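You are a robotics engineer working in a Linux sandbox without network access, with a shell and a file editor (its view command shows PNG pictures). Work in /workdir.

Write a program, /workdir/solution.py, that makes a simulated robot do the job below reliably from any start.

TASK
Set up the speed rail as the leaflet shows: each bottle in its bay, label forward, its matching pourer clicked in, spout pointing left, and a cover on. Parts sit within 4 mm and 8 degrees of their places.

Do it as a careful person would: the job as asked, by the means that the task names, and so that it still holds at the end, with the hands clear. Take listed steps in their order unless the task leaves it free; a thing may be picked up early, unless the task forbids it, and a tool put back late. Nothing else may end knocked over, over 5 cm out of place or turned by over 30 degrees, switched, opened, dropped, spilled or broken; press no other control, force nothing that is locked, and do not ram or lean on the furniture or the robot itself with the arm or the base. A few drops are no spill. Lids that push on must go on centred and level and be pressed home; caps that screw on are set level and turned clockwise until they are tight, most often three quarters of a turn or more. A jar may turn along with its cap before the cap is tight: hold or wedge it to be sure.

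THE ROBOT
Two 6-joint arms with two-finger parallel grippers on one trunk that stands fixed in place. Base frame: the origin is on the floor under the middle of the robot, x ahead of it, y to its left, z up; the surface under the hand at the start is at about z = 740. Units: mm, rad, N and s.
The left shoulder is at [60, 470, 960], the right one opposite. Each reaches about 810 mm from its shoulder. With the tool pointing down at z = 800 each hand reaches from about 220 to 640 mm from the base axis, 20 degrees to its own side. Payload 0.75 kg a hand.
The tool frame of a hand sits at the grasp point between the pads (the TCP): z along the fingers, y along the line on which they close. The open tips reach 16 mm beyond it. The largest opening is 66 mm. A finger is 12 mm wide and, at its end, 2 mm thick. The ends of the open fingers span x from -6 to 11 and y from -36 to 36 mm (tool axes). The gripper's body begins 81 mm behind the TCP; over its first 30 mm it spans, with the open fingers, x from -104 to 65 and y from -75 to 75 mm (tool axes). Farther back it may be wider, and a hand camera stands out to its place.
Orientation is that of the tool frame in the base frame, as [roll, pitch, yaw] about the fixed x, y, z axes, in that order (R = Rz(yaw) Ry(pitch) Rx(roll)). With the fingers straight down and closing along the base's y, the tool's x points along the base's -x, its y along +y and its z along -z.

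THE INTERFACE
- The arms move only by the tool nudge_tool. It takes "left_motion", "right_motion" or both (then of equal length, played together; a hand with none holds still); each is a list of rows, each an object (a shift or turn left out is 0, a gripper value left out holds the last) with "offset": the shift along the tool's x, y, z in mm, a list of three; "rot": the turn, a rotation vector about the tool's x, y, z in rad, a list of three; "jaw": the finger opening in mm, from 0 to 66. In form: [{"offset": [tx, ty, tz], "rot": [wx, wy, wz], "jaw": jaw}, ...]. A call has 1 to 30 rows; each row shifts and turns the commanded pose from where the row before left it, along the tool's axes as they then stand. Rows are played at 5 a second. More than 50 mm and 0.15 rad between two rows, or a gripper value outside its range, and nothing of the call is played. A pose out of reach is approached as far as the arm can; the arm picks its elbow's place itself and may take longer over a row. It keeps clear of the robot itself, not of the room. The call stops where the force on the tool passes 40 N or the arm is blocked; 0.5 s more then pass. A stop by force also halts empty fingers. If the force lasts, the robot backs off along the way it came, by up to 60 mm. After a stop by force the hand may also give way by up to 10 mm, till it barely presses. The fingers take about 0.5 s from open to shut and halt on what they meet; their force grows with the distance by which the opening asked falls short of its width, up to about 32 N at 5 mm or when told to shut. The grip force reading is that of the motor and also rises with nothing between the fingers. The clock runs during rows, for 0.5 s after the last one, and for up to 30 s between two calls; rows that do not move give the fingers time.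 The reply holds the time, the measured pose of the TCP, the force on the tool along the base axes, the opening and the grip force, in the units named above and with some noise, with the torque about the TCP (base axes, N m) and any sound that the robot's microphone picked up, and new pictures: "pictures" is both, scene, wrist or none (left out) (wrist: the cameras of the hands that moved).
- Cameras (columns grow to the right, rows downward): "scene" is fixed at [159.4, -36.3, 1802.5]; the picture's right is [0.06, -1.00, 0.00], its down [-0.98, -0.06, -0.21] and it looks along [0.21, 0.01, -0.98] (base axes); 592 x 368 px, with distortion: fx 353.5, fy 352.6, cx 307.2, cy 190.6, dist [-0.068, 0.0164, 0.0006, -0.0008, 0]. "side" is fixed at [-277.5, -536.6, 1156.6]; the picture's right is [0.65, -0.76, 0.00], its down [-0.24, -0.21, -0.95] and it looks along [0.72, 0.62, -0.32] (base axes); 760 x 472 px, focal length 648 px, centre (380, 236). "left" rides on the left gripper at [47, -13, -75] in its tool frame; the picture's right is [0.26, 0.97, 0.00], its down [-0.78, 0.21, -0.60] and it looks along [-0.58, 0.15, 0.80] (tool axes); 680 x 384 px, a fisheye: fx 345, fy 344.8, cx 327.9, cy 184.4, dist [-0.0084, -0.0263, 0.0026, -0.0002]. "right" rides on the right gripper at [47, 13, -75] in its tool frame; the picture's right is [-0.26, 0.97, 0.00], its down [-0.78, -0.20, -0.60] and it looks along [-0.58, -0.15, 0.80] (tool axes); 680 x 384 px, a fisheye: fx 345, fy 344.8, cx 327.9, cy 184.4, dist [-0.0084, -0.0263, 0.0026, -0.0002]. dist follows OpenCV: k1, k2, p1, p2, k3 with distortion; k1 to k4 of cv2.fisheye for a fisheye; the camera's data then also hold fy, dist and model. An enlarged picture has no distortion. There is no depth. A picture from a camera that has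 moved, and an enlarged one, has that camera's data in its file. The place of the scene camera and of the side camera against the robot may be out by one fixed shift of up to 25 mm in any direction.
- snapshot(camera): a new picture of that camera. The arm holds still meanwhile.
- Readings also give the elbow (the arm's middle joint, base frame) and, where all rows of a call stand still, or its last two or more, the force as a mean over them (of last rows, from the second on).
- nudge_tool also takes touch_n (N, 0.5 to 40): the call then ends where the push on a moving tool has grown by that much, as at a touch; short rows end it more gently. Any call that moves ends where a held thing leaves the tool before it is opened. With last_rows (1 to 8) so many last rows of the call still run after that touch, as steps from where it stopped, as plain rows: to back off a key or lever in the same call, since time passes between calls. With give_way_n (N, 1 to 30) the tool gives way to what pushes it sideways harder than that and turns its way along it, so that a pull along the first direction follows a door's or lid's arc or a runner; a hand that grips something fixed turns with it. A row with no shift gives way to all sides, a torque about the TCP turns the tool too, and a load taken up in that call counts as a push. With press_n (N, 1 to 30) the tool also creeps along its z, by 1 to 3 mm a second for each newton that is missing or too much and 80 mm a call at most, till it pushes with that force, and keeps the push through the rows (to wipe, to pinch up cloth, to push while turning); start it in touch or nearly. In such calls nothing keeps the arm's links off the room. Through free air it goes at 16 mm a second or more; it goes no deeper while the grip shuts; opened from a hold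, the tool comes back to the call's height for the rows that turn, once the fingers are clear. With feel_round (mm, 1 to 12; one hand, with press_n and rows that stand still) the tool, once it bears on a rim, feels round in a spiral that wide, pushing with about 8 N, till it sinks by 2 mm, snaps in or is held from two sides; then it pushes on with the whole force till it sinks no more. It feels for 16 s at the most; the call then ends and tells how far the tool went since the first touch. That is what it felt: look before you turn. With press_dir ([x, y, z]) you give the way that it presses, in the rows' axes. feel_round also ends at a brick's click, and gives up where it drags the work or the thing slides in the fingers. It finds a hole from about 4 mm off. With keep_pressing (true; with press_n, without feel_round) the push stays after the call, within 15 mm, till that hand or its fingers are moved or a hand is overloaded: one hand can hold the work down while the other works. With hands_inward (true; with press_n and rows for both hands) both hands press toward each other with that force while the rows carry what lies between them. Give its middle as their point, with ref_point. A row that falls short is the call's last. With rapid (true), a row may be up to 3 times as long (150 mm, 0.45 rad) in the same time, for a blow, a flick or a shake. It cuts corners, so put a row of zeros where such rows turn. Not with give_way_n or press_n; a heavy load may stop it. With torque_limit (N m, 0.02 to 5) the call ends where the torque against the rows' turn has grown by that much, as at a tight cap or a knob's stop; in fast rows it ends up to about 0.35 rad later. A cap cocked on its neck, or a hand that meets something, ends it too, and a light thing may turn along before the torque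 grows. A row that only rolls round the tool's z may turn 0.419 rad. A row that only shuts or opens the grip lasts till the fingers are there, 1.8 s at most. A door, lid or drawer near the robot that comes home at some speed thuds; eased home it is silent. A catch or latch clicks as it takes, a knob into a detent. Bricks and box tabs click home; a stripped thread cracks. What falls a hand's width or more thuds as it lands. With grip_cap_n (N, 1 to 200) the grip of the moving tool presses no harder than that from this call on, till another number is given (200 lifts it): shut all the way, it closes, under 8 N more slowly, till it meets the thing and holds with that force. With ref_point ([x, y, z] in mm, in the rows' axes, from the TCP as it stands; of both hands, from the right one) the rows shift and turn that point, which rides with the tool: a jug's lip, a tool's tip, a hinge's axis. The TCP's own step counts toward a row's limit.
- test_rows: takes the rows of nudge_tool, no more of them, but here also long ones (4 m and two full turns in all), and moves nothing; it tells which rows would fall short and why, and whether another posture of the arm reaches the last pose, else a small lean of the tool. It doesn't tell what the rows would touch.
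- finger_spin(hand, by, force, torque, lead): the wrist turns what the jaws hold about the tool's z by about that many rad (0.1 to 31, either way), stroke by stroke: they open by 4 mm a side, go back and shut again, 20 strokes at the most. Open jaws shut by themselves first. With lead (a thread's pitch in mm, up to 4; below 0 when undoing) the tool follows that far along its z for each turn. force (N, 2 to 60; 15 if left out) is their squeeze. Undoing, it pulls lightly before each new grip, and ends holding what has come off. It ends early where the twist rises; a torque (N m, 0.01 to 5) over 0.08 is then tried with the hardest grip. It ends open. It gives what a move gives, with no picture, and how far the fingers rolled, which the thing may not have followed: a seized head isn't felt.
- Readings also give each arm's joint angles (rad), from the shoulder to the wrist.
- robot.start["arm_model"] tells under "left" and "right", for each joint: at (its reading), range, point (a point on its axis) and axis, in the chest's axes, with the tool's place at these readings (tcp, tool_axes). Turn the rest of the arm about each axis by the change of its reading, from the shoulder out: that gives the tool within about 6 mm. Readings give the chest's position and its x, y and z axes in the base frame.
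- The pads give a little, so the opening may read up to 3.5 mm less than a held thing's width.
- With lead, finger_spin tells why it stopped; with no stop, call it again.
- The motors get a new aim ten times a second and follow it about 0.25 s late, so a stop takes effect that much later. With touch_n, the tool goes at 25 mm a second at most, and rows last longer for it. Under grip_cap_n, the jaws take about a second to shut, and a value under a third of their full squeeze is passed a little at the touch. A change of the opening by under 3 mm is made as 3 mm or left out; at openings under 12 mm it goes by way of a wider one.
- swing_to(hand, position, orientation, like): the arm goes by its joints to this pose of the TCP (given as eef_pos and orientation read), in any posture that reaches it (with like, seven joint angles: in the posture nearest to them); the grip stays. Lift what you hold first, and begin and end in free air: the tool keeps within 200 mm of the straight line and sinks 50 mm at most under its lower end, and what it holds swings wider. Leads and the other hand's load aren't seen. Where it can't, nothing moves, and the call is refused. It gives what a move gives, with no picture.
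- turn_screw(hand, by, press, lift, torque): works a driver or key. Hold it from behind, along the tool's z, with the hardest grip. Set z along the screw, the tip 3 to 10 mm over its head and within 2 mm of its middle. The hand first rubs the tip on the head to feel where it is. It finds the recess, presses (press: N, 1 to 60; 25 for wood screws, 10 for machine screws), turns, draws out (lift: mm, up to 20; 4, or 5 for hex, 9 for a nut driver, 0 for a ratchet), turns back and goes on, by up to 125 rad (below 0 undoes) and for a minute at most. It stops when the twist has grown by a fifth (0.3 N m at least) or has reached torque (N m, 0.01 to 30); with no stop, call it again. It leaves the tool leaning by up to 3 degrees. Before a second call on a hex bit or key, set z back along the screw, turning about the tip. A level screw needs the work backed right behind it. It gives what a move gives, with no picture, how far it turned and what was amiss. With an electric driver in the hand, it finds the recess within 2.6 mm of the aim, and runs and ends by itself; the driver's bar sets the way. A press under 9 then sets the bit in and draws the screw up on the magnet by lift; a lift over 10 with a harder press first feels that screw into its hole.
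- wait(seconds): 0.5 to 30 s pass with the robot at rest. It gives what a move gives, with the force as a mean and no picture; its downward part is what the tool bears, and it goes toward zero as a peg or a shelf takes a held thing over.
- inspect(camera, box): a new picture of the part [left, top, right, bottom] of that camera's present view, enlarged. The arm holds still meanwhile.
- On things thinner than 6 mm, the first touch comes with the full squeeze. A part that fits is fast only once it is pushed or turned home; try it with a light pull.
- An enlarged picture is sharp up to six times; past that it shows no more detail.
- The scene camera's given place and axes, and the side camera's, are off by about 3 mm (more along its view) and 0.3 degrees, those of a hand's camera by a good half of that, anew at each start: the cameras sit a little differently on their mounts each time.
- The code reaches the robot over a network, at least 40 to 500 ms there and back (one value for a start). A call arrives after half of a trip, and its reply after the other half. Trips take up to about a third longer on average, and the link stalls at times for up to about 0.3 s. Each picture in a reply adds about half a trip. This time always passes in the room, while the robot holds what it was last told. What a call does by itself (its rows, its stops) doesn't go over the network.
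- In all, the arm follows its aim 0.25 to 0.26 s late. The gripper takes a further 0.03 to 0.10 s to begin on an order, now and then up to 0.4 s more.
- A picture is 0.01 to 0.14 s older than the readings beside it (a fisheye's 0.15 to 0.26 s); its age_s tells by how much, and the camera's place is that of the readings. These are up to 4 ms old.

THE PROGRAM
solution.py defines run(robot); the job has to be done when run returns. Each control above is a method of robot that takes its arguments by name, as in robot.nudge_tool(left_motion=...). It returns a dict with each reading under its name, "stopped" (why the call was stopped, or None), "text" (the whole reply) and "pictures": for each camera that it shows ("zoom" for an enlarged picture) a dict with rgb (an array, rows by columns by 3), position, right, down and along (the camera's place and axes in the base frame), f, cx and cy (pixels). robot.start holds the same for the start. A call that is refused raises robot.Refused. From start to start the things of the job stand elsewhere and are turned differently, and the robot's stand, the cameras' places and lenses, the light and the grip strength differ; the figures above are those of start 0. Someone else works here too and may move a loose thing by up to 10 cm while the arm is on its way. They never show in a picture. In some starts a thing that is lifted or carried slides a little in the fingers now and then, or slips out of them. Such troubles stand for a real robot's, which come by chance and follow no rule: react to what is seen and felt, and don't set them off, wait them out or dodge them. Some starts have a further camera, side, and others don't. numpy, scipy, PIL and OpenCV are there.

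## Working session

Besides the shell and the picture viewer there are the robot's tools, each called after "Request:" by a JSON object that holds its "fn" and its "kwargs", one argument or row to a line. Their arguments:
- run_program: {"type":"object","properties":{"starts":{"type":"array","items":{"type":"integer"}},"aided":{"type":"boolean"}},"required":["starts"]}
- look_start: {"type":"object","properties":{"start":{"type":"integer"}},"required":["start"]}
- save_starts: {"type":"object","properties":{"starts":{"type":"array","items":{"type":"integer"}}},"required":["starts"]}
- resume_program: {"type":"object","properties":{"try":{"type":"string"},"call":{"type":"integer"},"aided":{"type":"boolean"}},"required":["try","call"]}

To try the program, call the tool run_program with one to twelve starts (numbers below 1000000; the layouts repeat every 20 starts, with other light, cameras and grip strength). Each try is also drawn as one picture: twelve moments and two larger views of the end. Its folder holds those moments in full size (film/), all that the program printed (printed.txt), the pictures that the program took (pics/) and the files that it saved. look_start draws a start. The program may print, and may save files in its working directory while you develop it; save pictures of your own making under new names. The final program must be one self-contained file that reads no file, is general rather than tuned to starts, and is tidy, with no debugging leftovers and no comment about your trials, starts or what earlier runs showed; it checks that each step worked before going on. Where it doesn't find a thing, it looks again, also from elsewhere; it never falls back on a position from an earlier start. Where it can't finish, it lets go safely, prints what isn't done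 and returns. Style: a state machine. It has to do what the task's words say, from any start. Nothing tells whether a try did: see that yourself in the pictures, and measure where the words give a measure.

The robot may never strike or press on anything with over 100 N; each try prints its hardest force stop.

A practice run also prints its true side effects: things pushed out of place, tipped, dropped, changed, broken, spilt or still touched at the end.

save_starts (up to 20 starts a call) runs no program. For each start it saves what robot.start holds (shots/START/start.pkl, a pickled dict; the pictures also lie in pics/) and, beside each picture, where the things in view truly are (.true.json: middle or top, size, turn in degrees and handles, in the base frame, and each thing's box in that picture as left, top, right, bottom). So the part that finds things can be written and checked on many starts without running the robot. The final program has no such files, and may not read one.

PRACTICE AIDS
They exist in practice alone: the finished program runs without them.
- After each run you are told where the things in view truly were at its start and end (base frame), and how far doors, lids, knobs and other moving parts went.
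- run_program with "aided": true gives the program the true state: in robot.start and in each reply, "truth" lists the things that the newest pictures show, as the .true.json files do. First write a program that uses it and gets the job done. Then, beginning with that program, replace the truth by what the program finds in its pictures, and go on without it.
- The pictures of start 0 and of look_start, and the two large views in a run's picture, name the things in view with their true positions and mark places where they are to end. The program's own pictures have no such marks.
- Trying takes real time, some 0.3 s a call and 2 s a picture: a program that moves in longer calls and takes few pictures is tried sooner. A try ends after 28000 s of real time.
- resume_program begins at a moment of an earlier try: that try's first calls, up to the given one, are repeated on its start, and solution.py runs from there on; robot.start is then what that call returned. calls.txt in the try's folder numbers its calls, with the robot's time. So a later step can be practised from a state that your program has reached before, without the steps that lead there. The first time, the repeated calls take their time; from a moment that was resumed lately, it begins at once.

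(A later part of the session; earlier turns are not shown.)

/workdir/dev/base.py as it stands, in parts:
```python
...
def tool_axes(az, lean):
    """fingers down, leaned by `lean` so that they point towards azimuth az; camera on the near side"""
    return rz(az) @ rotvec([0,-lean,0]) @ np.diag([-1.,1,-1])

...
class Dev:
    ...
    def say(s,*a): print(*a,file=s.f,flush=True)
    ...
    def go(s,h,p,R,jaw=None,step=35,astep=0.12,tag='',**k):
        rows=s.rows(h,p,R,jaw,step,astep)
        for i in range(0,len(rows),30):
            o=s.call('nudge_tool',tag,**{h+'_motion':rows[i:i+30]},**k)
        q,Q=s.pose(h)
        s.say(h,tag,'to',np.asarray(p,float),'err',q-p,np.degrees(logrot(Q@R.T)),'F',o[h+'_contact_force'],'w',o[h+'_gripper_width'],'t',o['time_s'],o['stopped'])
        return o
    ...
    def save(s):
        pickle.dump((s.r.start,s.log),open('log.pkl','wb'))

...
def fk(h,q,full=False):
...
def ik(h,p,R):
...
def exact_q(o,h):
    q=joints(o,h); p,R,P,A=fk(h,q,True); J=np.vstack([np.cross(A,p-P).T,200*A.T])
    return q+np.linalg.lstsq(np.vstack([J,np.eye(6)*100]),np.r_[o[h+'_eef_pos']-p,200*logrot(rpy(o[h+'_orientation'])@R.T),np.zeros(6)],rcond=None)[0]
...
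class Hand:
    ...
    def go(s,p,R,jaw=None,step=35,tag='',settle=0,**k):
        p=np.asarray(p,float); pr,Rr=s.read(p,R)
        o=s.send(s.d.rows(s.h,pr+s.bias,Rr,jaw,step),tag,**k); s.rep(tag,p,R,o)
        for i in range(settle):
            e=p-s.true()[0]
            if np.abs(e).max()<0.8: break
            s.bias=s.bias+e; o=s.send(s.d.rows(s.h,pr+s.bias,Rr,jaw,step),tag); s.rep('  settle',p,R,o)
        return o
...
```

View /workdir/start0/pics/000_side.png

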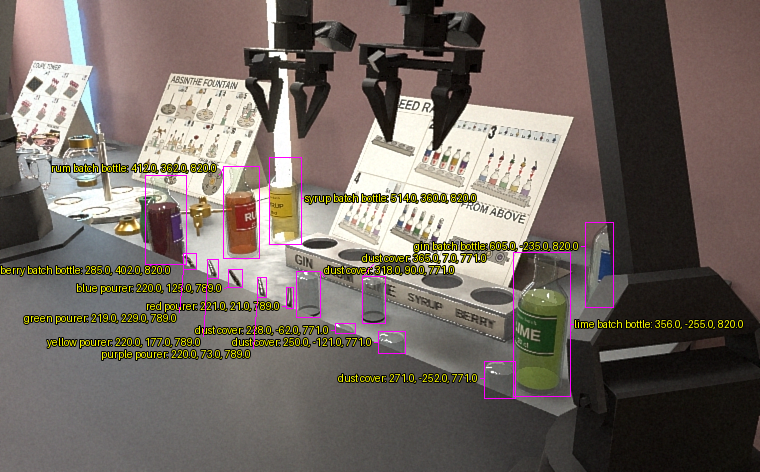

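```bash
cd /workdir; ls runs/008_start0 runs/008_start0/pics; cat runs/008_start0/out.txt | cut -c1-260; cat runs/007_start0/calls.txt | tail -8
```

```text
runs/008_start0:
calls.txt
film
film.png
log.pkl
out.txt
pics
printed.txt
solution.py

runs/008_start0/pics:
049_left.json
049_left.png
050_side.json
050_side.png
051_scene.json
051_scene.png
054_zoom.json
054_zoom.png
059_zoom.json
059_zoom.png
064_zoom.json
064_zoom.png
066_zoom.json
066_zoom.png
069_zoom.json
069_zoom.png
079_zoom.json
079_zoom.png
080_zoom.json
080_zoom.png
085_zoom.json
085_zoom.png
086_zoom.json
086_zoom.png
091_zoom.json
091_zoom.png
092_zoom.json
092_zoom.png
098_zoom.json
098_zoom.png
099_zoom.json
099_zoom.png
104_zoom.json
104_zoom.png
105_zoom.json
105_zoom.png
109_zoom.json
109_zoom.png
114_zoom.json
114_zoom.png
121_zoom.json
121_zoom.png
124_zoom.json
124_zoom.png
133_zoom.json
133_zoom.png
134_zoom.json
134_zoom.png
140_zoom.json
140_zoom.png
141_zoom.json
141_zoom.png
148_zoom.json
148_zoom.png
149_zoom.json
149_zoom.png
152_zoom.json
152_zoom.png
153_zoom.json
153_zoom.png
156_zoom.json
156_zoom.png
 err [ 3.12  2.85 12.14] [-0.8  -1.27 -0.01] bias [0. 0. 0.] F [-4.9, 7.4, -3.0] w 39.6 0.1 t 50.5 None 
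far err [ 6.87  0.48 16.81] [-0.87 -1.43 -0.08] bias [0. 0. 0.] F [-0.1, -0.3, 3.2] w 39.6 0.2 t 52.0 None 
   look pourer [('red pourer', [221.0, 21.0, 789.0], -140.0, 0)]
pre err [ 7.7   2.36 13.51] [-0.2  -1.44 -0.29] bias [0. 0. 0.] F [-3.3, 7.3, 2.1] w 39.6 0.2 t 53.8 None 
  settle err [ 1.26 -5.62  2.27] [-0.8  -1.59 -0.3 ] bias [ -7.7   -2.36 -13.51] F [-0.4, 0.1, 2.8] w 39.6 0.1 t 54.8 None 
  settle err [-0.6   0.03 -4.84] [-0.38 -1.53 -0.21] bias [ -8.96   3.26 -15.77] F [0.5, -3.9, 0.3] w 39.6 0.0 t 55.7 None 
   look pourer [('red pourer', [221.0, 21.0, 789.0], -140.0, 0)]
at err [ 0.18 -1.12 31.71] [-0.93 -1.76 -0.12] bias [ -8.96   3.26 -15.77] F [1.1, -0.9, 3.3] w 39.6 0.0 t 57.5 None 
  settle err [ 0.09 -1.03 31.49] [-0.94 -1.77 -0.12] bias [ -9.14   4.38 -47.49] F [0.8, -0.9, 3.4] w 39.6 0.0 t 58.5 None 
  settle err [ 0.07 -0.89 31.31] [-0.93 -1.77 -0.12] bias [ -9.23   5.41 -78.98] F [0.4, -0.9, 3.9] w 39.6 0.2 t 59.5 None 
   look pourer [('red pourer', [221.0, 21.0, 789.0], -140.0, 0)]
jaw err [0. 0. 0.] [0. 0. 0.] bias [ -9.23   5.41 -78.98] F [-0.8, 1.0, 5.1] w 6.9 32.1 t 61.5 None 
   look pourer [('red pourer', [220.0, 21.0, 790.0], -97.0, 5)]
lift err [-4.28  4.63 98.57] [ 0.73 -0.71 -0.58] bias [-9.23  5.41  6.  ] F [0.8, -1.8, -5.7] w 6.9 32.2 t 67.7 None 
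   look held [('red pourer', [216.0, 26.0, 897.0], -97.0, 4)]
lift err [-4.14  3.5  99.07] [ 0.81 -0.96 -0.7 ] bias [-9.23  5.41  6.  ] F [-0.1, -0.4, -3.4] w 6.9 32.1 t 69.8 None 
over err [  0.17   0.74 106.99] [-0.89 -0.79 -0.63] bias [0. 0. 0.] F [-8.5, 8.8, -6.1] w 6.9 31.8 t 72.8 None 
low err [  2.67  -1.29 105.27] [-0.66 -0.42 -0.49] bias [0. 0. 0.] F [5.0, -4.9, 4.0] w 6.9 32.6 t 74.4 None 
  settle err [ 7.39 -3.03 23.25] [-2.62 -2.99  0.09] bias [  -2.67    1.29 -105.27] F [5.5, -3.6, 16.1] w 6.9 31.5 t 78.0 None 
  settle err [ 7.25 -0.18  9.53] [-3.3  -4.22  0.27] bias [ -10.06    4.32 -128.52] F [3.2, -1.4, 23.0] w 7.0 32.2 t 79.5 None 
  settle err [ 6.6  -0.13  9.2 ] [-4.21 -5.43  0.71] bias [ -17.31    4.5  -138.05] F [6.6, -3.3, 31.1] w 6.9 32.0 t 80.7 None 
  settle err [6.33 0.5  8.77] [-4.77 -6.41  0.97] bias [ -23.91    4.63 -147.25] F [7.6, -3.2, 37.2] w 6.9 31.6 t 81.9 None 
   look held [('rum batch bottle', [461.0, 124.0, 824.0], -91.0, 0), ('red pourer', [469.0, 122.0, 945.0], -44.0, 0)]
in24 err [ 6.54 -0.42 17.26] [-4.9  -6.87  0.72] bias [ -23.91    4.63 -147.25] F [-1.6, 0.8, -1.0] w 6.9 31.6 t 84.0 stopped in row 3 (left hand): the force on the tool passed its limit at 40 N (the readings are from after the stop); the commanded pose is now
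in18 err [ 7.41 -1.22 23.1 ] [-5.2  -7.19  0.68] bias [ -23.91    4.63 -147.25] F [1.1, -1.5, 4.1] w 6.9 31.7 t 85.4 None ['stops so far: 1, the hardest at 40 N']
in12 err [ 9.41 -3.23 29.47] [-5.83 -7.82  0.7 ] bias [ -23.91    4.63 -147.25] F [-0.5, 0.1, 7.9] w 6.9 32.2 t 86.7 None ['stops so far: 1, the hardest at 40 N']
   look held [('rum batch bottle', [462.0, 122.0, 824.0], -91.0, 1), ('red pourer', [473.0, 119.0, 945.0], -44.0, 2)]
in6 err [11.56 -4.17 35.75] [-6.24 -8.53  0.61] bias [ -23.91    4.63 -147.25] F [-0.4, 0.9, 13.3] w 6.9 31.7 t 88.9 None ['stops so far: 1, the hardest at 40 N']
in0 err [15.15 -4.62 42.02] [-6.84 -9.26  0.76] bias [ -23.91    4.63 -147.25] F [-0.9, 0.9, 17.3] w 6.9 32.0 t 90.3 None ['stops so far: 1, the hardest at 40 N']
in-6 err [17.52 -5.88 47.91] [-7.26 -9.93  0.68] bias [ -23.91    4.63 -147.25] F [0.2, 1.3, 20.2] w 6.9 32.4 t 91.7 None ['stops so far: 1, the hardest at 40 N']
   look held [('rum batch bottle', [466.0, 121.0, 826.0], -93.0, 6), ('red pourer', [482.0, 115.0, 946.0], -44.0, 4)]
in-12 err [20.03 -7.35 53.71] [ -7.72 -10.58   0.64] bias [ -23.91    4.63 -147.25] F [-3.1, 4.1, 21.6] w 6.9 32.0 t 93.8 None ['stops so far: 1, the hardest at 40 N']
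in-18 err [21.96 -8.72 59.62] [ -8.16 -11.12   0.59] bias [ -23.91    4.63 -147.25] F [-2.1, 3.3, 24.1] w 6.9 31.9 t 95.2 None ['stops so far: 1, the hardest at 40 N']
in-24 err [ 25.24 -10.45  65.07] [ -8.63 -11.94   0.5 ] bias [ -23.91    4.63 -147.25] F [-2.9, 4.4, 26.4] w 6.9 32.5 t 96.6 None ['stops so far: 1, the hardest at 40 N']
in-30 err [ 27.9  -12.55  70.12] [ -9.1  -12.56   0.48] bias [ -23.91    4.63 -147.25] F [-4.6, 5.2, 28.9] w 6.9 32.3 t 98.0 None ['stops so far: 1, the hardest at 40 N']
   look held [('rum batch bottle', [471.0, 118.0, 828.0], -95.0, 13)]
relax err [11.44 -2.36 16.26] [-5.08 -7.03  1.12] bias [ -23.91    4.63 -147.25] F [2.2, -2.1, -0.8] w 6.9 32.2 t 100.9 None ['stops so far: 1, the hardest at 40 N']
jaw err [0. 0. 0.] [0. 0. 0.] bias [ -23.91    4.63 -147.25] F [3.1, -3.0, -0.5] w 44.9 0.1 t 102.6 None ['stops so far: 1, the hardest at 40 N']
out err [  5.07  12.36 165.85] [-5.21 -7.17  0.02] bias [0. 0. 0.] F [-8.5, 7.8, -7.7] w 44.9 0.0 t 106.4 None ['stops so far: 1, the hardest at 40 N']
   look stand [('rum batch bottle', [460.0, 125.0, 824.0], -92.0, 0)]
 err [  9.5    6.18 144.37] [-3.99 -6.65  0.28] bias [0. 0. 0.] F [5.1, -8.0, 4.7] w 54.9 0.1 t 108.9 None ['stops so far: 1, the hardest at 40 N']
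far err [ 19.33   4.16 157.68] [-5.37 -7.15  0.15] bias [0. 0. 0.] F [-0.4, 0.1, 3.6] w 54.9 0.0 t 110.3 None ['stops so far: 1, the hardest at 40 N']
   look cover [('dust cover', [318.0, 90.0, 771.0], 146.0, 0)]
pre err [ 26.24  -0.65 158.85] [-5.33 -7.11  0.3 ] bias [0. 0. 0.] F [0.2, -0.4, 3.0] w 54.9 0.0 t 111.9 None ['stops so far: 1, the hardest at 40 N']
  settle err [ 28.24 -15.38  -1.91] [-5.07 -7.58  2.01] bias [ -26.24    0.65 -158.85] F [-0.9, 1.1, 1.6] w 54.9 0.1 t 114.0 None ['stops so far: 1, the hardest at 40 N']
  settle err [  0.72  -1.6  -13.06] [-4.25 -6.78  2.36] bias [ -54.48   16.03 -156.94] F [4.8, -7.2, -5.3] w 54.9 0.1 t 115.2 None ['stops so far: 1, the hardest at 40 N']
   look cover [('dust cover', [318.0, 90.0, 771.0], 146.0, 0)]
at err [ 2.   -6.95 -3.06] [-5.61 -8.04  0.77] bias [ -54.48   16.03 -156.94] F [-1.0, 2.2, 3.5] w 54.9 0.1 t 117.2 None ['stops so far: 1, the hardest at 40 N']
  settle err [-0.25  0.22 -8.17] [-4.89 -7.73  0.58] bias [ -56.47   22.98 -153.88] F [3.8, -6.0, -3.6] w 54.9 0.1 t 118.2 None ['stops so far: 1, the hardest at 40 N']
  settle err [-0.43  1.58 -1.18] [-5.04 -7.8   0.97] bias [ -56.22   22.76 -145.71] F [2.9, -7.0, -6.6] w 54.9 0.1 t 119.4 None ['stops so far: 1, the hardest at 40 N']
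jaw err [0. 0. 0.] [0. 0. 0.] bias [ -56.22   22.76 -145.71] F [1.9, -3.8, 0.3] w 30.7 9.9 t 123.2 None ['stops so far: 1, the hardest at 40 N']
jaw err [0. 0. 0.] [0. 0. 0.] bias [ -56.22   22.76 -145.71] F [2.4, -2.9, -0.9] w 30.7 9.4 t 125.3 None ['stops so far: 1, the hardest at 40 N']
   look cover [('dust cover', [317.0, 92.0, 772.0], 142.0, 3)]
lift err [-27.81  24.29 141.34] [-3.75 -6.5   0.61] bias [-56.22  22.76   6.  ] F [0.5, -1.3, -5.5] w 30.7 9.7 t 131.7 None ['stops so far: 1, the hardest at 40 N']
   look held []
lift err [-52.03  38.05 144.4 ] [-4.07 -6.65  0.35] bias [-56.22  22.76   6.  ] F [-2.0, 2.4, -5.1] w 30.7 9.6 t 134.3 None ['stops so far: 1, the hardest at 40 N']
over err [  0.36  16.92 165.02] [-4.81 -6.69  0.11] bias [0. 0. 0.] F [-8.0, 5.8, -7.6] w 30.7 9.9 t 137.5 None ['stops so far: 1, the hardest at 40 N']
low err [  6.86  13.42 154.83] [-4.05 -5.82  0.12] bias [0. 0. 0.] F [7.5, -7.3, 4.7] w 30.7 9.6 t 138.8 None ['stops so far: 1, the hardest at 40 N']
  settle err [17.39 -8.24 15.16] [-4.99 -6.73  1.08] bias [  -6.86  -13.42 -154.83] F [1.3, -1.1, 4.2] w 30.7 9.6 t 143.6 None ['stops so far: 1, the hardest at 40 N']
  settle err [  4.62  -4.5  -15.75] [-4.02 -5.81  1.19] bias [ -24.25   -5.18 -169.99] F [7.1, -6.4, -0.2] w 30.7 9.1 t 145.2 None ['stops so far: 1, the hardest at 40 N']
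  settle err [-3.23  0.74 -0.44] [-4.23 -5.91  0.81] bias [ -28.87   -0.68 -154.24] F [7.2, -5.7, -0.6] w 30.7 9.3 t 146.9 None ['stops so far: 1, the hardest at 40 N']
   look held [('dust cover', [460.0, 128.0, 1000.0], 162.0, 1), ('rum batch bottle', [460.0, 125.0, 824.0], -92.0, 0)]
in err [-2.43  1.93  8.53] [-4.66 -6.7   1.09] bias [ -28.87   -0.68 -154.24] F [2.0, -2.7, 0.7] w 30.7 9.2 t 149.7 None ['stops so far: 1, the hardest at 40 N']
in err [ 0.09  1.2  13.27] [-4.91 -6.9   0.84] bias [ -28.87   -0.68 -154.24] F [0.3, -0.7, 4.1] w 30.7 9.7 t 152.1 None ['stops so far: 1, the hardest at 40 N']
  settle err [ 1.87 -0.57  1.17] [-5.11 -6.77  1.29] bias [ -28.96   -1.88 -167.51] F [1.0, 0.3, 3.7] w 30.7 9.5 t 153.7 None ['stops so far: 1, the hardest at 40 N']
  settle err [ 0.66 -0.97 -1.53] [-4.97 -6.87  1.16] bias [ -30.83   -1.31 -168.68] F [1.4, -1.9, 2.5] w 30.7 9.5 t 154.8 None ['stops so far: 1, the hardest at 40 N']
   look held [('dust cover', [463.0, 121.0, 962.0], 163.0, 1), ('rum batch bottle', [460.0, 125.0, 824.0], -92.0, 0)]
in15 err [ 2.33 -2.36 -0.24] [-4.79 -7.12  0.89] bias [ -30.83   -1.31 -168.68] F [0.9, -0.2, 3.4] w 30.7 8.8 t 157.4 None ['stops so far: 1, the hardest at 40 N']
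in8 err [ 2.26 -2.55 -0.13] [-4.77 -7.11  0.89] bias [ -30.83   -1.31 -168.68] F [-0.7, -0.7, 3.8] w 30.7 9.7 t 158.9 None ['stops so far: 1, the hardest at 40 N']
in2 err [ 3.65 -3.51 -0.45] [-4.77 -7.    1.14] bias [ -30.83   -1.31 -168.68] F [0.9, -0.8, 3.4] w 30.7 9.6 t 160.4 None ['stops so far: 1, the hardest at 40 N']
in-4 err [ 4.28 -5.03  0.68] [-5.24 -7.38  1.01] bias [ -30.83   -1.31 -168.68] F [1.9, -1.3, 6.1] w 30.7 9.6 t 162.0 None ['stops so far: 1, the hardest at 40 N']
in-10 err [ 4.5  -5.47  6.49] [-5.24 -7.51  0.9 ] bias [ -30.83   -1.31 -168.68] F [-0.5, 0.1, 7.9] w 30.7 9.9 t 163.3 None ['stops so far: 1, the hardest at 40 N']
   look held [('dust cover', [467.0, 117.0, 935.0], 162.0, 0), ('rum batch bottle', [460.0, 125.0, 824.0], -92.0, 0)]
jaw err [0. 0. 0.] [0. 0. 0.] bias [ -30.83   -1.31 -168.68] F [0.8, 0.3, 0.7] w 54.6 0.0 t 166.3 None ['stops so far: 1, the hardest at 40 N']
out err [  4.62  12.88 149.47] [-4.14 -5.82  0.19] bias [0. 0. 0.] F [0.1, -0.5, -4.2] w 54.6 0.1 t 170.5 None ['stops so far: 1, the hardest at 40 N']
   look stand [('rum batch bottle', [460.0, 125.0, 824.0], -92.0, 0)]
 err [ -0.98  19.49 113.87] [-5.43 -7.33  0.52] bias [0. 0. 0.] F [5.1, -1.7, 4.6] w 54.6 0.0 t 174.1 None ['stops so far: 1, the hardest at 40 N']
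32 40.8 s nudge_tool
33 41.1 s inspect
34 42.8 s nudge_tool
35 43.0 s inspect
36 45.1 s nudge_tool
37 45.4 s inspect
38 45.8 s inspect
39 47.1 s nudge_tool
```

```bash
cd /workdir; cat > dev/t.py <<'E'
import sys; sys.path.insert(0,'dev')
from base import *
st,log=pickle.load(open('runs/008_start0/log.pkl','rb'))
print(st.keys())
for i,(n,t,k,o) in enumerate(log):
    if t=='at' and i<15 or (o.get('stopped')):
        print(i,n,t,k); print(o['text']); print({a:b for a,b in o.items() if a not in('text','pictures','truth')})
E
python dev/t.py
```

```text
dict_keys(['stopped', 'text', 'time_s', 'left_eef_pos', 'left_orientation', 'left_contact_force', 'left_ft_torque', 'left_gripper_width', 'left_grasp_force', 'left_joint angles', 'left_elbow', 'right_eef_pos', 'right_orientation', 'right_contact_force', 'right_ft_torque', 'right_gripper_width', 'right_grasp_force', 'right_joint angles', 'right_elbow', "left joints allow a turn about the tool's z of", 'chest position', 'chest axes', 'truth', 'pictures', 'arm_model'])
10 nudge_tool at {'left_motion': [{'offset': [3.1813146214510826, -0.0393790407337358, 8.587480187608543], 'rot': [0.0003304937110975074, -2.946007052881284e-05, 0.0002531097099561423]}, {'offset': [3.1815578980812824, -0.03734619830972489, 8.587399140875265], 'rot': [0.0003304937110975074, -2.946007052881284e-05, 0.0002531097099561423]}, {'offset': [3.1818016868347985, -0.03531344442384273, 8.587317415140479], 'rot': [0.0003304937110975074, -2.946007052881284e-05, 0.0002531097099561423]}, {'offset': [3.1820459876691705, -0.033280779430110805, 8.587235010418421], 'rot': [0.0003304937110975074, -2.946007052881284e-05, 0.0002531097099561423]}, {'offset': [3.182290800541853, -0.03124820368253497, 8.587151926723443], 'rot': [0.0003304937110975074, -2.946007052881284e-05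, 0.0002531097099561423]}, {'offset': [3.182536125410209, -0.029215717535105615, 8.587068164070013], 'rot': [0.0003304937110975074, -2.946007052881284e-05, 0.0002531097099561423]}]}
time_s: 57.5
left_eef_pos: [216.8, 19.8, 822.6]
left_orientation: [3.117, 0.37, 1.682]
left_contact_force: [1.1, -0.9, 3.3]
left_ft_torque: [0.25, 0.06, -0.09]
left_gripper_width: 39.6
left_grasp_force: 0.0
left_joint angles: [1.208, 0.435, 0.0, 1.859, 0.143, 0.489, -0.363]
left_elbow: [124.0, 302.0, 1207.1]
left hand out of reach, approached as far as the arm can: row 3 (row 3: the arm would meet the robot's body; short by 5.0 mm and 0.0 rad)
right_eef_pos: [200.1, -619.8, 1097.8]
right_orientation: [3.121, 0.007, -3.142]
right_contact_force: [-0.2, 0.7, 0.4]
right_ft_torque: [-0.01, 0.02, -0.03]
right_gripper_width: 65.9
right_grasp_force: 0.0
right_joint angles: [-0.838, -0.492, 0.0, 1.913, 0.019, 1.733, -0.836]
right_elbow: [-0.1, -403.9, 1252.9]
left joints allow a turn about the tool's z of: [2.618, -3.316]
chest position: [0.1, 0.1, 960.0]
chest axes: [[1.0, 0.0, 0.0], [0.0, 1.0, 0.0], [0.0, 0.0, 1.0]]
{'stopped': None, 'time_s': 57.5, 'left_eef_pos': [216.8, 19.8, 822.6], 'left_orientation': [3.117, 0.37, 1.682], 'left_contact_force': [1.1, -0.9, 3.3], 'left_ft_torque': [0.25, 0.06, -0.09], 'left_gripper_width': 39.6, 'left_grasp_force': 0.0, 'left_joint angles': [1.208, 0.435, 0.0, 1.859, 0.143, 0.489, -0.363], 'left_elbow': [124.0, 302.0, 1207.1], 'left hand out of reach, approached as far as the arm can': "row 3 (row 3: the arm would meet the robot's body; short by 5.0 mm and 0.0 rad)", 'right_eef_pos': [200.1, -619.8, 1097.8], 'right_orientation': [3.121, 0.007, -3.142], 'right_contact_force': [-0.2, 0.7, 0.4], 'right_ft_torque': [-0.01, 0.02, -0.03], 'right_gripper_width': 65.9,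 'right_grasp_force': 0.0, 'right_joint angles': [-0.838, -0.492, 0.0, 1.913, 0.019, 1.733, -0.836], 'right_elbow': [-0.1, -403.9, 1252.9], "left joints allow a turn about the tool's z of": [2.618, -3.316], 'chest position': [0.1, 0.1, 960.0], 'chest axes': [[1.0, 0.0, 0.0], [0.0, 1.0, 0.0], [0.0, 0.0, 1.0]]}
11 nudge_tool at {'left_motion': [{'offset': [2.977470261045025, 0.035575543732481285, 7.352831184631194], 'rot': [0.0, 0.0, 0.0]}, {'offset': [2.977470261045025, 0.035575543732481285, 7.352831184631194], 'rot': [0.0, 0.0, 0.0]}, {'offset': [2.977470261045025, 0.035575543732481285, 7.352831184631194], 'rot': [0.0, 0.0, 0.0]}, {'offset': [2.977470261045025, 0.035575543732481285, 7.352831184631194], 'rot': [0.0, 0.0, 0.0]}]}
time_s: 58.5
left_eef_pos: [216.7, 19.9, 822.4]
left_orientation: [3.117, 0.37, 1.682]
left_contact_force: [0.8, -0.9, 3.4]
left_ft_torque: [0.22, 0.02, -0.06]
left_gripper_width: 39.6
left_grasp_force: 0.0
left_joint angles: [1.208, 0.435, 0.0, 1.859, 0.143, 0.487, -0.363]
left_elbow: [124.0, 301.1, 1207.0]
left hand out of reach, approached as far as the arm can: row 1 (row 1: the arm would meet the robot's body; short by 8.0 mm and 0.0 rad)
right_eef_pos: [200.1, -619.8, 1097.8]
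right_orientation: [3.121, 0.007, -3.142]
right_contact_force: [0.2, 1.0, -0.1]
right_ft_torque: [-0.03, 0.01, -0.02]
right_gripper_width: 65.9
right_grasp_force: 0.0
right_joint angles: [-0.838, -0.492, 0.0, 1.913, 0.019, 1.733, -0.836]
right_elbow: [-0.1, -403.9, 1252.9]
left joints allow a turn about the tool's z of: [2.618, -3.316]
chest position: [0.1, 0.1, 960.0]
chest axes: [[1.0, 0.0, 0.0], [0.0, 1.0, 0.0], [0.0, 0.0, 1.0]]
{'stopped': None, 'time_s': 58.5, 'left_eef_pos': [216.7, 19.9, 822.4], 'left_orientation': [3.117, 0.37, 1.682], 'left_contact_force': [0.8, -0.9, 3.4], 'left_ft_torque': [0.22, 0.02, -0.06], 'left_gripper_width': 39.6, 'left_grasp_force': 0.0, 'left_joint angles': [1.208, 0.435, 0.0, 1.859, 0.143, 0.487, -0.363], 'left_elbow': [124.0, 301.1, 1207.0], 'left hand out of reach, approached as far as the arm can': "row 1 (row 1: the arm would meet the robot's body; short by 8.0 mm and 0.0 rad)", 'right_eef_pos': [200.1, -619.8, 1097.8], 'right_orientation': [3.121, 0.007, -3.142], 'right_contact_force': [0.2, 1.0, -0.1], 'right_ft_torque': [-0.03, 0.01, -0.02], 'right_gripper_width': 65.9, 'right_grasp_force': 0.0, 'right_joint angles': [-0.838, -0.492, 0.0, 1.913, 0.019, 1.733, -0.836], 'right_elbow': [-0.1, -403.9, 1252.9], "left joints allow a turn about the tool's z of": [2.618, -3.316], 'chest position': [0.1, 0.1, 960.0], 'chest axes': [[1.0, 0.0, 0.0], [0.0, 1.0, 0.0], [0.0, 0.0, 1.0]]}
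12 nudge_tool at {'left_motion': [{'offset': [2.9362018776449115, 0.0553621159496185, 7.309513591175081], 'rot': [0.0, 0.0, 0.0]}, {'offset': [2.9362018776449115, 0.0553621159496185, 7.309513591175081], 'rot': [0.0, 0.0, 0.0]}, {'offset': [2.9362018776449115, 0.0553621159496185, 7.309513591175081], 'rot': [0.0, 0.0, 0.0]}, {'offset': [2.9362018776449115, 0.0553621159496185, 7.309513591175081], 'rot': [0.0, 0.0, 0.0]}]}
time_s: 59.5
left_eef_pos: [216.7, 20.0, 822.2]
left_orientation: [3.117, 0.37, 1.682]
left_contact_force: [0.4, -0.9, 3.9]
left_ft_torque: [0.24, 0.05, -0.09]
left_gripper_width: 39.6
left_grasp_force: 0.2
left_joint angles: [1.208, 0.435, 0.0, 1.861, 0.143, 0.487, -0.363]
left_elbow: [124.0, 301.1, 1207.0]
left hand out of reach, approached as far as the arm can: row 1 (row 1: the arm would meet the robot's body; short by 8.0 mm and 0.0 rad)
right_eef_pos: [200.1, -619.8, 1097.8]
right_orientation: [3.121, 0.007, -3.142]
right_contact_force: [-0.2, 0.7, 0.0]
right_ft_torque: [-0.04, 0.0, -0.01]
right_gripper_width: 65.9
right_grasp_force: 0.0
right_joint angles: [-0.838, -0.492, 0.0, 1.913, 0.019, 1.733, -0.836]
right_elbow: [-0.1, -403.9, 1252.9]
left joints allow a turn about the tool's z of: [2.618, -3.316]
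chest position: [0.1, 0.1, 960.0]
chest axes: [[1.0, 0.0, 0.0], [0.0, 1.0, 0.0], [0.0, 0.0, 1.0]]
{'stopped': None, 'time_s': 59.5, 'left_eef_pos': [216.7, 20.0, 822.2], 'left_orientation': [3.117, 0.37, 1.682], 'left_contact_force': [0.4, -0.9, 3.9], 'left_ft_torque': [0.24, 0.05, -0.09], 'left_gripper_width': 39.6, 'left_grasp_force': 0.2, 'left_joint angles': [1.208, 0.435, 0.0, 1.861, 0.143, 0.487, -0.363], 'left_elbow': [124.0, 301.1, 1207.0], 'left hand out of reach, approached as far as the arm can': "row 1 (row 1: the arm would meet the robot's body; short by 8.0 mm and 0.0 rad)", 'right_eef_pos': [200.1, -619.8, 1097.8], 'right_orientation': [3.121, 0.007, -3.142], 'right_contact_force': [-0.2, 0.7, 0.0], 'right_ft_torque': [-0.04, 0.0, -0.01], 'right_gripper_width': 65.9, 'right_grasp_force': 0.0, 'right_joint angles': [-0.838, -0.492, 0.0, 1.913, 0.019, 1.733, -0.836], 'right_elbow': [-0.1, -403.9, 1252.9], "left joints allow a turn about the tool's z of": [2.618, -3.316], 'chest position': [0.1, 0.1, 960.0], 'chest axes': [[1.0, 0.0, 0.0], [0.0, 1.0, 0.0], [0.0, 0.0, 1.0]]}
27 nudge_tool in24 {'left_motion': [{'offset': [0.7132553686590375, -0.003972304631530956, 1.8684106728005636], 'rot': [7.454421859898509e-05, 7.798838171003224e-06, 0.0001019916210374314]}, {'offset': [0.7132403954548807, -0.0039057705072381263, 1.868416528937857], 'rot': [7.454421859898509e-05, 7.798838171003224e-06, 0.0001019916210374314]}, {'offset': [0.7132254289910962, -0.003839234419795694, 1.8684223799985957], 'rot': [7.454421859898509e-05, 7.798838171003224e-06, 0.0001019916210374314]}, {'offset': [0.7132104692679233, -0.0037726963702695696, 1.8684282259826859], 'rot': [7.454421859898509e-05, 7.798838171003224e-06, 0.0001019916210374314]}]}
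time_s: 84.0
left_eef_pos: [466.4, 120.2, 964.5]
left_orientation: [-3.123, 0.504, 2.588]
left_contact_force: [-1.6, 0.8, -1.0]
left_ft_torque: [-0.04, -0.15, -0.05]
left_gripper_width: 6.9
left_grasp_force: 31.6
left_joint angles: [0.737, 0.328, 0.0, 1.532, -0.099, 0.785, 0.23]
left_elbow: [173.1, 367.1, 1224.8]
right_eef_pos: [200.1, -619.9, 1097.7]
right_orientation: [3.119, 0.007, 3.141]
right_contact_force: [0.5, -0.2, -0.2]
right_ft_torque: [0.01, -0.01, -0.02]
right_gripper_width: 65.9
right_grasp_force: 0.2
right_joint angles: [-0.838, -0.492, 0.0, 1.913, 0.019, 1.733, -0.836]
right_elbow: [-0.1, -403.9, 1252.9]
left joints allow a turn about the tool's z of: [3.142, -2.793]
chest position: [0.1, 0.1, 960.0]
chest axes: [[1.0, 0.0, 0.0], [0.0, 1.0, 0.0], [0.0, 0.0, 1.0]]
stops so far: 1, the hardest at 40 N
stopped in row 3 (left hand): the force on the tool passed its limit at 40 N (the readings are from after the stop); the commanded pose is now the measured one
{'stopped': 'stopped in row 3 (left hand): the force on the tool passed its limit at 40 N (the readings are from after the stop); the commanded pose is now the measured one', 'time_s': 84.0, 'left_eef_pos': [466.4, 120.2, 964.5], 'left_orientation': [-3.123, 0.504, 2.588], 'left_contact_force': [-1.6, 0.8, -1.0], 'left_ft_torque': [-0.04, -0.15, -0.05], 'left_gripper_width': 6.9, 'left_grasp_force': 31.6, 'left_joint angles': [0.737, 0.328, 0.0, 1.532, -0.099, 0.785, 0.23], 'left_elbow': [173.1, 367.1, 1224.8], 'right_eef_pos': [200.1, -619.9, 1097.7], 'right_orientation': [3.119, 0.007, 3.141], 'right_contact_force': [0.5, -0.2, -0.2], 'right_ft_torque': [0.01, -0.01, -0.02], 'right_gripper_width': 65.9, 'right_grasp_force': 0.2, 'right_joint angles': [-0.838, -0.492, 0.0, 1.913, 0.019, 1.733, -0.836],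 'right_elbow': [-0.1, -403.9, 1252.9], "left joints allow a turn about the tool's z of": [3.142, -2.793], 'chest position': [0.1, 0.1, 960.0], 'chest axes': [[1.0, 0.0, 0.0], [0.0, 1.0, 0.0], [0.0, 0.0, 1.0]], 'stops so far': '1, the hardest at 40 N', 'stopped in row 3 (left hand)': 'the force on the tool passed its limit at 40 N (the readings are from after the stop); the commanded pose is now the measured one'}
```

```bash
cd /workdir; cat > dev/e7.py <<'E'
import re
def run(robot):
    d=Dev(robot); rad=math.radians; res=[]
    d.go('right',[200,-620,1100],tool_axes(0.0,0.0))
    try:
        for jaw in (36,):
            d.go('left',[350,130,1000],tool_axes(0,0),jaw=jaw)
            for lean in (0,20,35):
                for az in (-150,-120,-90,-60,-30,0,30,60,90,120):
                    for (y,z) in ((20,783),(220,783)):
                        keep=d.cmd['left']; R=tool_axes(rad(az),rad(lean))
                        rows=d.rows('left',[320,y,900],R,n=2)+d.rows('left',[320,y,z],R,n=1)+d.rows('left',[300,y,z],R,n=1)+d.rows('left',[170,y,z],R,n=26)
                        d.cmd['left']=keep
                        o=robot.test_rows(left_motion=rows)
                        d.say(jaw,lean,az,y,z,o['text'].replace('\n',' | ')[:420])
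    finally: d.save()
E
cat dev/base.py dev/e7.py > solution.py
```

```text
(no output)
```

Request:
{"fn": "run_program", "kwargs": {
  "starts": [0],
  "aided": true
}}

```text
start 0: the program ran to its end; ended at 21 s after 62 calls; force stops 0; side effects: none; picture: runs/009_start0/film.png
truly, at the start (base frame, mm): gin batch bottle middle [605.0, -235.0, 820.0], turned -22.0 degrees; dust cover middle [318.0, 90.0, 771.0], turned 146.0 degrees; rum batch bottle middle [412.0, 362.0, 820.0], turned 23.0 degrees; dust cover middle [365.0, 7.0, 771.0], turned 121.0 degrees; lime batch bottle middle [356.0, -255.0, 820.0], turned -109.0 degrees; dust cover middle [250.0, -121.0, 771.0], turned 132.0 degrees; syrup batch bottle middle [514.0, 360.0, 820.0], turned -89.0 degrees; dust cover middle [228.0, -62.0, 771.0], turned -92.0 degrees; berry batch bottle middle [285.0, 402.0, 820.0], turned 71.0 degrees; dust cover middle [271.0, -252.0, 771.0], turned -16.0 degrees; blue pourer middle [220.0, 125.0, 789.0], turned -60.0 degrees; red pourer middle [221.0, 21.0, 789.0], turned -140.0 degrees; green pourer middle [219.0, 229.0, 789.0], turned -15.0 degrees; yellow pourer middle [220.0, 177.0, 789.0], turned -90.0 degrees; purple pourer middle [220.0, 73.0, 789.0], turned -110.0 degrees; pourer block middle [220.0, 125.0, 756.0], turned -90.0 degrees
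truly, at the end (base frame, mm): gin batch bottle middle [605.0, -235.0, 820.0], turned -22.0 degrees; dust cover middle [318.0, 90.0, 771.0], turned 146.0 degrees; rum batch bottle middle [412.0, 362.0, 820.0], turned 23.0 degrees; dust cover middle [365.0, 7.0, 771.0], turned 121.0 degrees; lime batch bottle middle [356.0, -255.0, 820.0], turned -109.0 degrees; dust cover middle [250.0, -121.0, 771.0], turned 132.0 degrees; syrup batch bottle middle [514.0, 360.0, 820.0], turned -89.0 degrees; dust cover middle [228.0, -62.0, 771.0], turned -92.0 degrees; berry batch bottle middle [285.0, 402.0, 820.0], turned 71.0 degrees; dust cover middle [271.0, -252.0, 771.0], turned -16.0 degrees; blue pourer middle [220.0, 125.0, 789.0], turned -60.0 degrees; red pourer middle [221.0, 21.0, 789.0], turned -140.0 degrees; green pourer middle [219.0, 229.0, 789.0], turned -15.0 degrees; yellow pourer middle [220.0, 177.0, 789.0], turned -90.0 degrees; purple pourer middle [220.0, 73.0, 789.0], turned -110.0 degrees; pourer block middle [220.0, 125.0, 756.0], turned -90.0 degrees
```

```bash
cd /workdir; cut -c1-330 runs/009_start0/out.txt | head -70
```

```text
right  to [ 200. -620. 1100.] err [-0.4  1.9 -4.1] [ 1.29 -0.23 -0.03] F [-2.7, 3.4, -4.1] w 65.9 t 3.9 None
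left  to [ 350.  130. 1000.] err [-1.9  1.6  3.4] [0.26 0.17 0.03] F [-6.3, 7.2, -2.2] w 36.0 t 5.4 None
36 0 -150 20 783 left hand would fall short: row 22, 23, 24, 25, 26, 27, 28, 29, 30 (row 22: the arm would meet the robot's body; short by 7.0 mm and 0.0 rad; no clear posture reaches the last pose from here)
36 0 -150 220 783 left hand would fall short: row 22, 23, 24, 25, 26, 27, 28, 29, 30 (row 22: the arm would meet the robot's body; short by 8.0 mm and 0.0 rad; no clear posture reaches the last pose from here)
36 0 -120 20 783 left hand would fall short: row 20, 21, 22, 23, 24, 25, 26, 27, 28, 29, 30 (row 20: the arm would meet the robot's body; short by 4.0 mm and 0.0 rad; no clear posture reaches the last pose from here)
36 0 -120 220 783 left hand would fall short: row 20, 21, 22, 23, 24, 25, 26, 27, 28, 29, 30 (row 20: the arm would meet the robot's body; short by 5.0 mm and 0.0 rad; no clear posture reaches the last pose from here)
36 0 -90 20 783 left hand would fall short: row 21, 22, 23, 24, 25, 26, 27, 28, 29, 30 (row 21: the arm would meet the robot's body; short by 4.0 mm and 0.0 rad; no clear posture reaches the last pose from here)
36 0 -90 220 783 left hand would fall short: row 21, 22, 23, 24, 25, 26, 27, 28, 29, 30 (row 21: the arm would meet the robot's body; short by 4.0 mm and 0.0 rad; no clear posture reaches the last pose from here)
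36 0 -60 20 783 left hand would fall short: row 20, 21, 22, 23, 24, 25, 26, 27, 28, 29, 30 (row 20: the arm would meet the robot's body; short by 5.0 mm and 0.0 rad; no clear posture reaches the last pose from here)
36 0 -60 220 783 left hand would fall short: row 20, 21, 22, 23, 24, 25, 26, 27, 28, 29, 30 (row 20: the arm would meet the robot's body; short by 6.0 mm and 0.0 rad; no clear posture reaches the last pose from here)
36 0 -30 20 783 left hand would fall short: row 22, 23, 24, 25, 26, 27, 28, 29, 30 (row 22: the arm would meet the robot's body; short by 8.0 mm and 0.0 rad; no clear posture reaches the last pose from here)
36 0 -30 220 783 left hand would fall short: row 21, 22, 23, 24, 25, 26, 27, 28, 29, 30 (row 21: the arm would meet the robot's body; short by 5.0 mm and 0.0 rad; no clear posture reaches the last pose from here)
36 0 0 20 783 left hand would fall short: row 25, 26, 27, 28, 29, 30 (row 25: the arm would meet the robot's body; short by 6.0 mm and 0.0 rad; no clear posture reaches the last pose from here)
36 0 0 220 783 left hand would fall short: row 25, 26, 27, 28, 29, 30 (row 25: the arm would meet the robot's body; short by 8.0 mm and 0.0 rad; no clear posture reaches the last pose from here)
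36 0 30 20 783 left hand would fall short: row 22, 23, 24, 25, 26, 27, 28, 29, 30 (row 22: the arm would meet the robot's body; short by 8.0 mm and 0.0 rad; no clear posture reaches the last pose from here)
36 0 30 220 783 left hand would fall short: row 21, 22, 23, 24, 25, 26, 27, 28, 29, 30 (row 21: the arm would meet the robot's body; short by 5.0 mm and 0.0 rad; no clear posture reaches the last pose from here)
36 0 60 20 783 left hand would fall short: row 20, 21, 22, 23, 24, 25, 26, 27, 28, 29, 30 (row 20: the arm would meet the robot's body; short by 5.0 mm and 0.0 rad; no clear posture reaches the last pose from here)
36 0 60 220 783 left hand would fall short: row 20, 21, 22, 23, 24, 25, 26, 27, 28, 29, 30 (row 20: the arm would meet the robot's body; short by 6.0 mm and 0.0 rad; no clear posture reaches the last pose from here)
36 0 90 20 783 left hand would fall short: row 21, 22, 23, 24, 25, 26, 27, 28, 29, 30 (row 21: the arm would meet the robot's body; short by 4.0 mm and 0.0 rad; no clear posture reaches the last pose from here)
36 0 90 220 783 left hand would fall short: row 21, 22, 23, 24, 25, 26, 27, 28, 29, 30 (row 21: the arm would meet the robot's body; short by 4.0 mm and 0.0 rad; no clear posture reaches the last pose from here)
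36 0 120 20 783 left hand would fall short: row 2, 3, 4, 5, 6, 7, 8, 9, 10, 11, 12, 13, 14, 15, 16, 17, 18, 19, 20, 21, 22, 23, 24, 25, 26, 27, 28, 29, 30 (row 2: joint 6 at its end (1 is at the shoulder); short by 5.0 mm and 0.07 rad; no clear posture reaches the last pose from here)
36 0 120 220 783 left hand would fall short: row 20, 21, 22, 23, 24, 25, 26, 27, 28, 29, 30 (row 20: the arm would meet the robot's body; short by 5.0 mm and 0.017 rad; no clear posture reaches the last pose from here)
36 20 -150 20 783 left hand would fall short: row 24, 25, 26, 27, 28, 29, 30 (row 24: the arm would meet the robot's body; short by 4.0 mm and 0.0 rad; no clear posture reaches the last pose from here)
36 20 -150 220 783 left hand would fall short: row 24, 25, 26, 27, 28, 29, 30 (row 24: the arm would meet the robot's body; short by 4.0 mm and 0.0 rad; no clear posture reaches the last pose from here)
36 20 -120 20 783 left hand would fall short: row 22, 23, 24, 25, 26, 27, 28, 29, 30 (row 22: the arm would meet the robot's body; short by 4.0 mm and 0.0 rad; no clear posture reaches the last pose from here)
36 20 -120 220 783 left hand would fall short: row 22, 23, 24, 25, 26, 27, 28, 29, 30 (row 22: the arm would meet the robot's body; short by 5.0 mm and 0.0 rad; no clear posture reaches the last pose from here)
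36 20 -90 20 783 left hand would fall short: row 21, 22, 23, 24, 25, 26, 27, 28, 29, 30 (row 21: the arm would meet the robot's body; short by 5.0 mm and 0.0 rad; no clear posture reaches the last pose from here)
36 20 -90 220 783 left hand would fall short: row 21, 22, 23, 24, 25, 26, 27, 28, 29, 30 (row 21: the arm would meet the robot's body; short by 5.0 mm and 0.0 rad; no clear posture reaches the last pose from here)
36 20 -60 20 783 left hand would fall short: row 18, 19, 20, 21, 22, 23, 24, 25, 26, 27, 28, 29, 30 (row 18: the arm would meet the robot's body; short by 4.0 mm and 0.0 rad; no clear posture reaches the last pose from here)
36 20 -60 220 783 left hand would fall short: row 18, 19, 20, 21, 22, 23, 24, 25, 26, 27, 28, 29, 30 (row 18: the arm would meet the robot's body; short by 5.0 mm and 0.0 rad; no clear posture reaches the last pose from here)
36 20 -30 20 783 left hand would fall short: row 18, 19, 20, 21, 22, 23, 24, 25, 26, 27, 28, 29, 30 (row 18: the arm would meet the robot's body; short by 6.0 mm and 0.0 rad; no clear posture reaches the last pose from here)
36 20 -30 220 783 left hand would fall short: row 16, 17, 18, 19, 20, 21, 22, 23, 24, 25, 26, 27, 28, 29, 30 (row 16: the arm would meet the robot's body; short by 7.0 mm and 0.0 rad; no clear posture reaches the last pose from here)
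36 20 0 20 783 left hand would fall short: row 21, 22, 23, 24, 25, 26, 27, 28, 29, 30 (row 21: the arm would meet the robot's body; short by 4.0 mm and 0.0 rad; no clear posture reaches the last pose from here)
36 20 0 220 783 left hand would fall short: row 15, 16, 17, 18, 19, 20, 21, 22, 23, 24, 25, 26, 27, 28, 29, 30 (row 15: the arm would meet the robot's body; short by 7.0 mm and 0.0 rad; no clear posture reaches the last pose from here)
36 20 30 20 783 left hand would fall short: row 18, 19, 20, 21, 22, 23, 24, 25, 26, 27, 28, 29, 30 (row 18: the arm would meet the robot's body; short by 6.0 mm and 0.0 rad; no clear posture reaches the last pose from here)
36 20 30 220 783 left hand would fall short: row 18, 19, 20, 21, 22, 23, 24, 25, 26, 27, 28, 29, 30 (row 18: the arm would meet the robot's body; short by 6.0 mm and 0.0 rad; no clear posture reaches the last pose from here)
36 20 60 20 783 left hand would fall short: row 18, 19, 20, 21, 22, 23, 24, 25, 26, 27, 28, 29, 30 (row 18: the arm would meet the robot's body; short by 4.0 mm and 0.0 rad; no clear posture reaches the last pose from here)
36 20 60 220 783 left hand would fall short: row 18, 19, 20, 21, 22, 23, 24, 25, 26, 27, 28, 29, 30 (row 18: the arm would meet the robot's body; short by 4.0 mm and 0.0 rad; no clear posture reaches the last pose from here)
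36 20 90 20 783 left hand would fall short: row 21, 22, 23, 24, 25, 26, 27, 28, 29, 30 (row 21: the arm would meet the robot's body; short by 5.0 mm and 0.0 rad; no clear posture reaches the last pose from here)
36 20 90 220 783 left hand would fall short: row 21, 22, 23, 24, 25, 26, 27, 28, 29, 30 (row 21: the arm would meet the robot's body; short by 5.0 mm and 0.0 rad; no clear posture reaches the last pose from here)
36 20 120 20 783 left hand would fall short: row 2, 3, 4, 5, 6, 7, 8, 9, 10, 11, 12, 13, 14, 15, 16, 17, 18, 19, 20, 21, 22, 23, 24, 25, 26, 27, 28, 29, 30 (row 2: joint 6 at its end (1 is at the shoulder); short by 6.0 mm and 0.07 rad; no clear posture reaches the last pose from here)
36 20 120 220 783 left hand would fall short: row 18, 19, 20, 21, 22, 23, 24, 25, 26, 27, 28, 29, 30 (row 18: joint 6 at its end (1 is at the shoulder); short by 7.0 mm and 0.017 rad; no clear posture reaches the last pose from here)
36 35 -150 20 783 left hand would fall short: row 26, 27, 28, 29, 30 (row 26: the arm would meet the robot's body; short by 4.0 mm and 0.0 rad; no clear posture reaches the last pose from here)
36 35 -150 220 783 left hand would fall short: row 26, 27, 28, 29, 30 (row 26: the arm would meet the robot's body; short by 4.0 mm and 0.0 rad; no clear posture reaches the last pose from here)
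36 35 -120 20 783 left hand would fall short: row 23, 24, 25, 26, 27, 28, 29, 30 (row 23: the arm would meet the robot's body; short by 4.0 mm and 0.0 rad; no clear posture reaches the last pose from here)
36 35 -120 220 783 left hand would fall short: row 23, 24, 25, 26, 27, 28, 29, 30 (row 23: the arm would meet the robot's body; short by 4.0 mm and 0.0 rad; no clear posture reaches the last pose from here)
36 35 -90 20 783 left hand would fall short: row 21, 22, 23, 24, 25, 26, 27, 28, 29, 30 (row 21: the arm would meet the robot's body; short by 5.0 mm and 0.0 rad; no clear posture reaches the last pose from here)
36 35 -90 220 783 left hand would fall short: row 21, 22, 23, 24, 25, 26, 27, 28, 29, 30 (row 21: the arm would meet the robot's body; short by 6.0 mm and 0.0 rad; no clear posture reaches the last pose from here)
36 35 -60 20 783 left hand would fall short: row 16, 17, 18, 19, 20, 21, 22, 23, 24, 25, 26, 27, 28, 29, 30 (row 16: the arm would meet the robot's body; short by 4.0 mm and 0.0 rad; no clear posture reaches the last pose from here)
36 35 -60 220 783 left hand would fall short: row 16, 17, 18, 19, 20, 21, 22, 23, 24, 25, 26, 27, 28, 29, 30 (row 16: the arm would meet the robot's body; short by 4.0 mm and 0.0 rad; no clear posture reaches the last pose from here)
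36 35 -30 20 783 left hand would fall short: row 11, 12, 13, 14, 15, 16, 17, 18, 19, 20, 21, 22, 23, 24, 25, 26, 27, 28, 29, 30 (row 11: the arm would meet the robot's body; short by 7.0 mm and 0.0 rad; no clear posture reaches the last pose from here)
36 35 -30 220 783 left hand would fall short: row 11, 12, 13, 14, 15, 16, 17, 18, 19, 20, 21, 22, 23, 24, 25, 26, 27, 28, 29, 30 (row 11: the arm would meet the robot's body; short by 7.0 mm and 0.0 rad; no clear posture reaches the last pose from here)
36 35 0 20 783 left hand would fall short: row 10, 11, 12, 13, 14, 15, 16, 17, 18, 19, 20, 21, 22, 23, 24, 25, 26, 27, 28, 29, 30 (row 10: the arm would meet the robot's body; short by 6.0 mm and 0.0 rad; no clear posture reaches the last pose from here)
36 35 0 220 783 left hand would fall short: row 10, 11, 12, 13, 14, 15, 16, 17, 18, 19, 20, 21, 22, 23, 24, 25, 26, 27, 28, 29, 30 (row 10: the arm would meet the robot's body; short by 6.0 mm and 0.0 rad; no clear posture reaches the last pose from here)
36 35 30 20 783 left hand would fall short: row 14, 15, 16, 17, 18, 19, 20, 21, 22, 23, 24, 25, 26, 27, 28, 29, 30 (row 14: the arm would meet the robot's body; short by 6.0 mm and 0.0 rad; no clear posture reaches the last pose from here)
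36 35 30 220 783 left hand would fall short: row 14, 15, 16, 17, 18, 19, 20, 21, 22, 23, 24, 25, 26, 27, 28, 29, 30 (row 14: the arm would meet the robot's body; short by 6.0 mm and 0.0 rad; no clear posture reaches the last pose from here)
36 35 60 20 783 left hand would fall short: row 17, 18, 19, 20, 21, 22, 23, 24, 25, 26, 27, 28, 29, 30 (row 17: the arm would meet the robot's body; short by 5.0 mm and 0.0 rad; no clear posture reaches the last pose from here)
36 35 60 220 783 left hand would fall short: row 17, 18, 19, 20, 21, 22, 23, 24, 25, 26, 27, 28, 29, 30 (row 17: the arm would meet the robot's body; short by 6.0 mm and 0.0 rad; no clear posture reaches the last pose from here)
36 35 90 20 783 left hand would fall short: row 2, 3, 4, 5, 6, 7, 8, 9, 10, 11, 12, 21, 22, 23, 24, 25, 26, 27, 28, 29, 30 (row 2: joint 5 at its end (1 is at the shoulder); short by 23.0 mm and 0.244 rad; no clear posture reaches the last pose from here)
36 35 90 220 783 left hand would fall short: row 21, 22, 23, 24, 25, 26, 27, 28, 29, 30 (row 21: the arm would meet the robot's body; short by 5.0 mm and 0.0 rad; no clear posture reaches the last pose from here)
36 35 120 20 783 left hand would fall short: row 2, 3, 4, 5, 6, 7, 8, 9, 10, 11, 12, 13, 14, 15, 16, 17, 18, 19, 20, 21, 22, 23, 24, 25, 26, 27, 28, 29, 30 (row 2: joint 5 at its end (1 is at the shoulder); short by 42.0 mm and 0.593 rad; no clear posture reaches the last pose from here)
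36 35 120 220 783 left hand would fall short: row 16, 17, 18, 19, 20, 21, 22, 23, 24, 25, 26, 27, 28, 29, 30 (row 16: joint 6 at its end (1 is at the shoulder); short by 7.0 mm and 0.017 rad; no clear posture reaches the last pose from here)
```

```bash
cd /workdir; cat > dev/e8.py <<'E'
def run(robot):
    d=Dev(robot); rad=math.radians; res=[]; rng=np.random.default_rng(1)
    d.go('right',[200,-620,1100],tool_axes(0.0,0.0))
    h='left'
    try:
        for (p,az,lean) in (([400,200,1000],0,0),([470,60,1030],-45,35),([300,300,950],40,20)):
            d.go(h,p,tool_axes(rad(az),rad(lean)))
            q0=ik(h,*d.cmd[h]); q=q0.copy(); res.append((q.copy(),exact_q(d.last,h),d.last[h+'_contact_force']))
            seq=[-4]+[.3]*14+[-.3]*14+[3,.3,.3,-3,0,0,0,.15,.15,.15,.15,.15,.15]
            for s in seq:
                q=q+rad(s)
                d.go(h,*fk(h,q)); res.append((q.copy(),exact_q(d.last,h),d.last[h+'_contact_force']))
    finally: d.save(); pickle.dump(res,open('res.pkl','wb'))
E
cat dev/base.py dev/e8.py > solution.py
```

```text
(no output)
```

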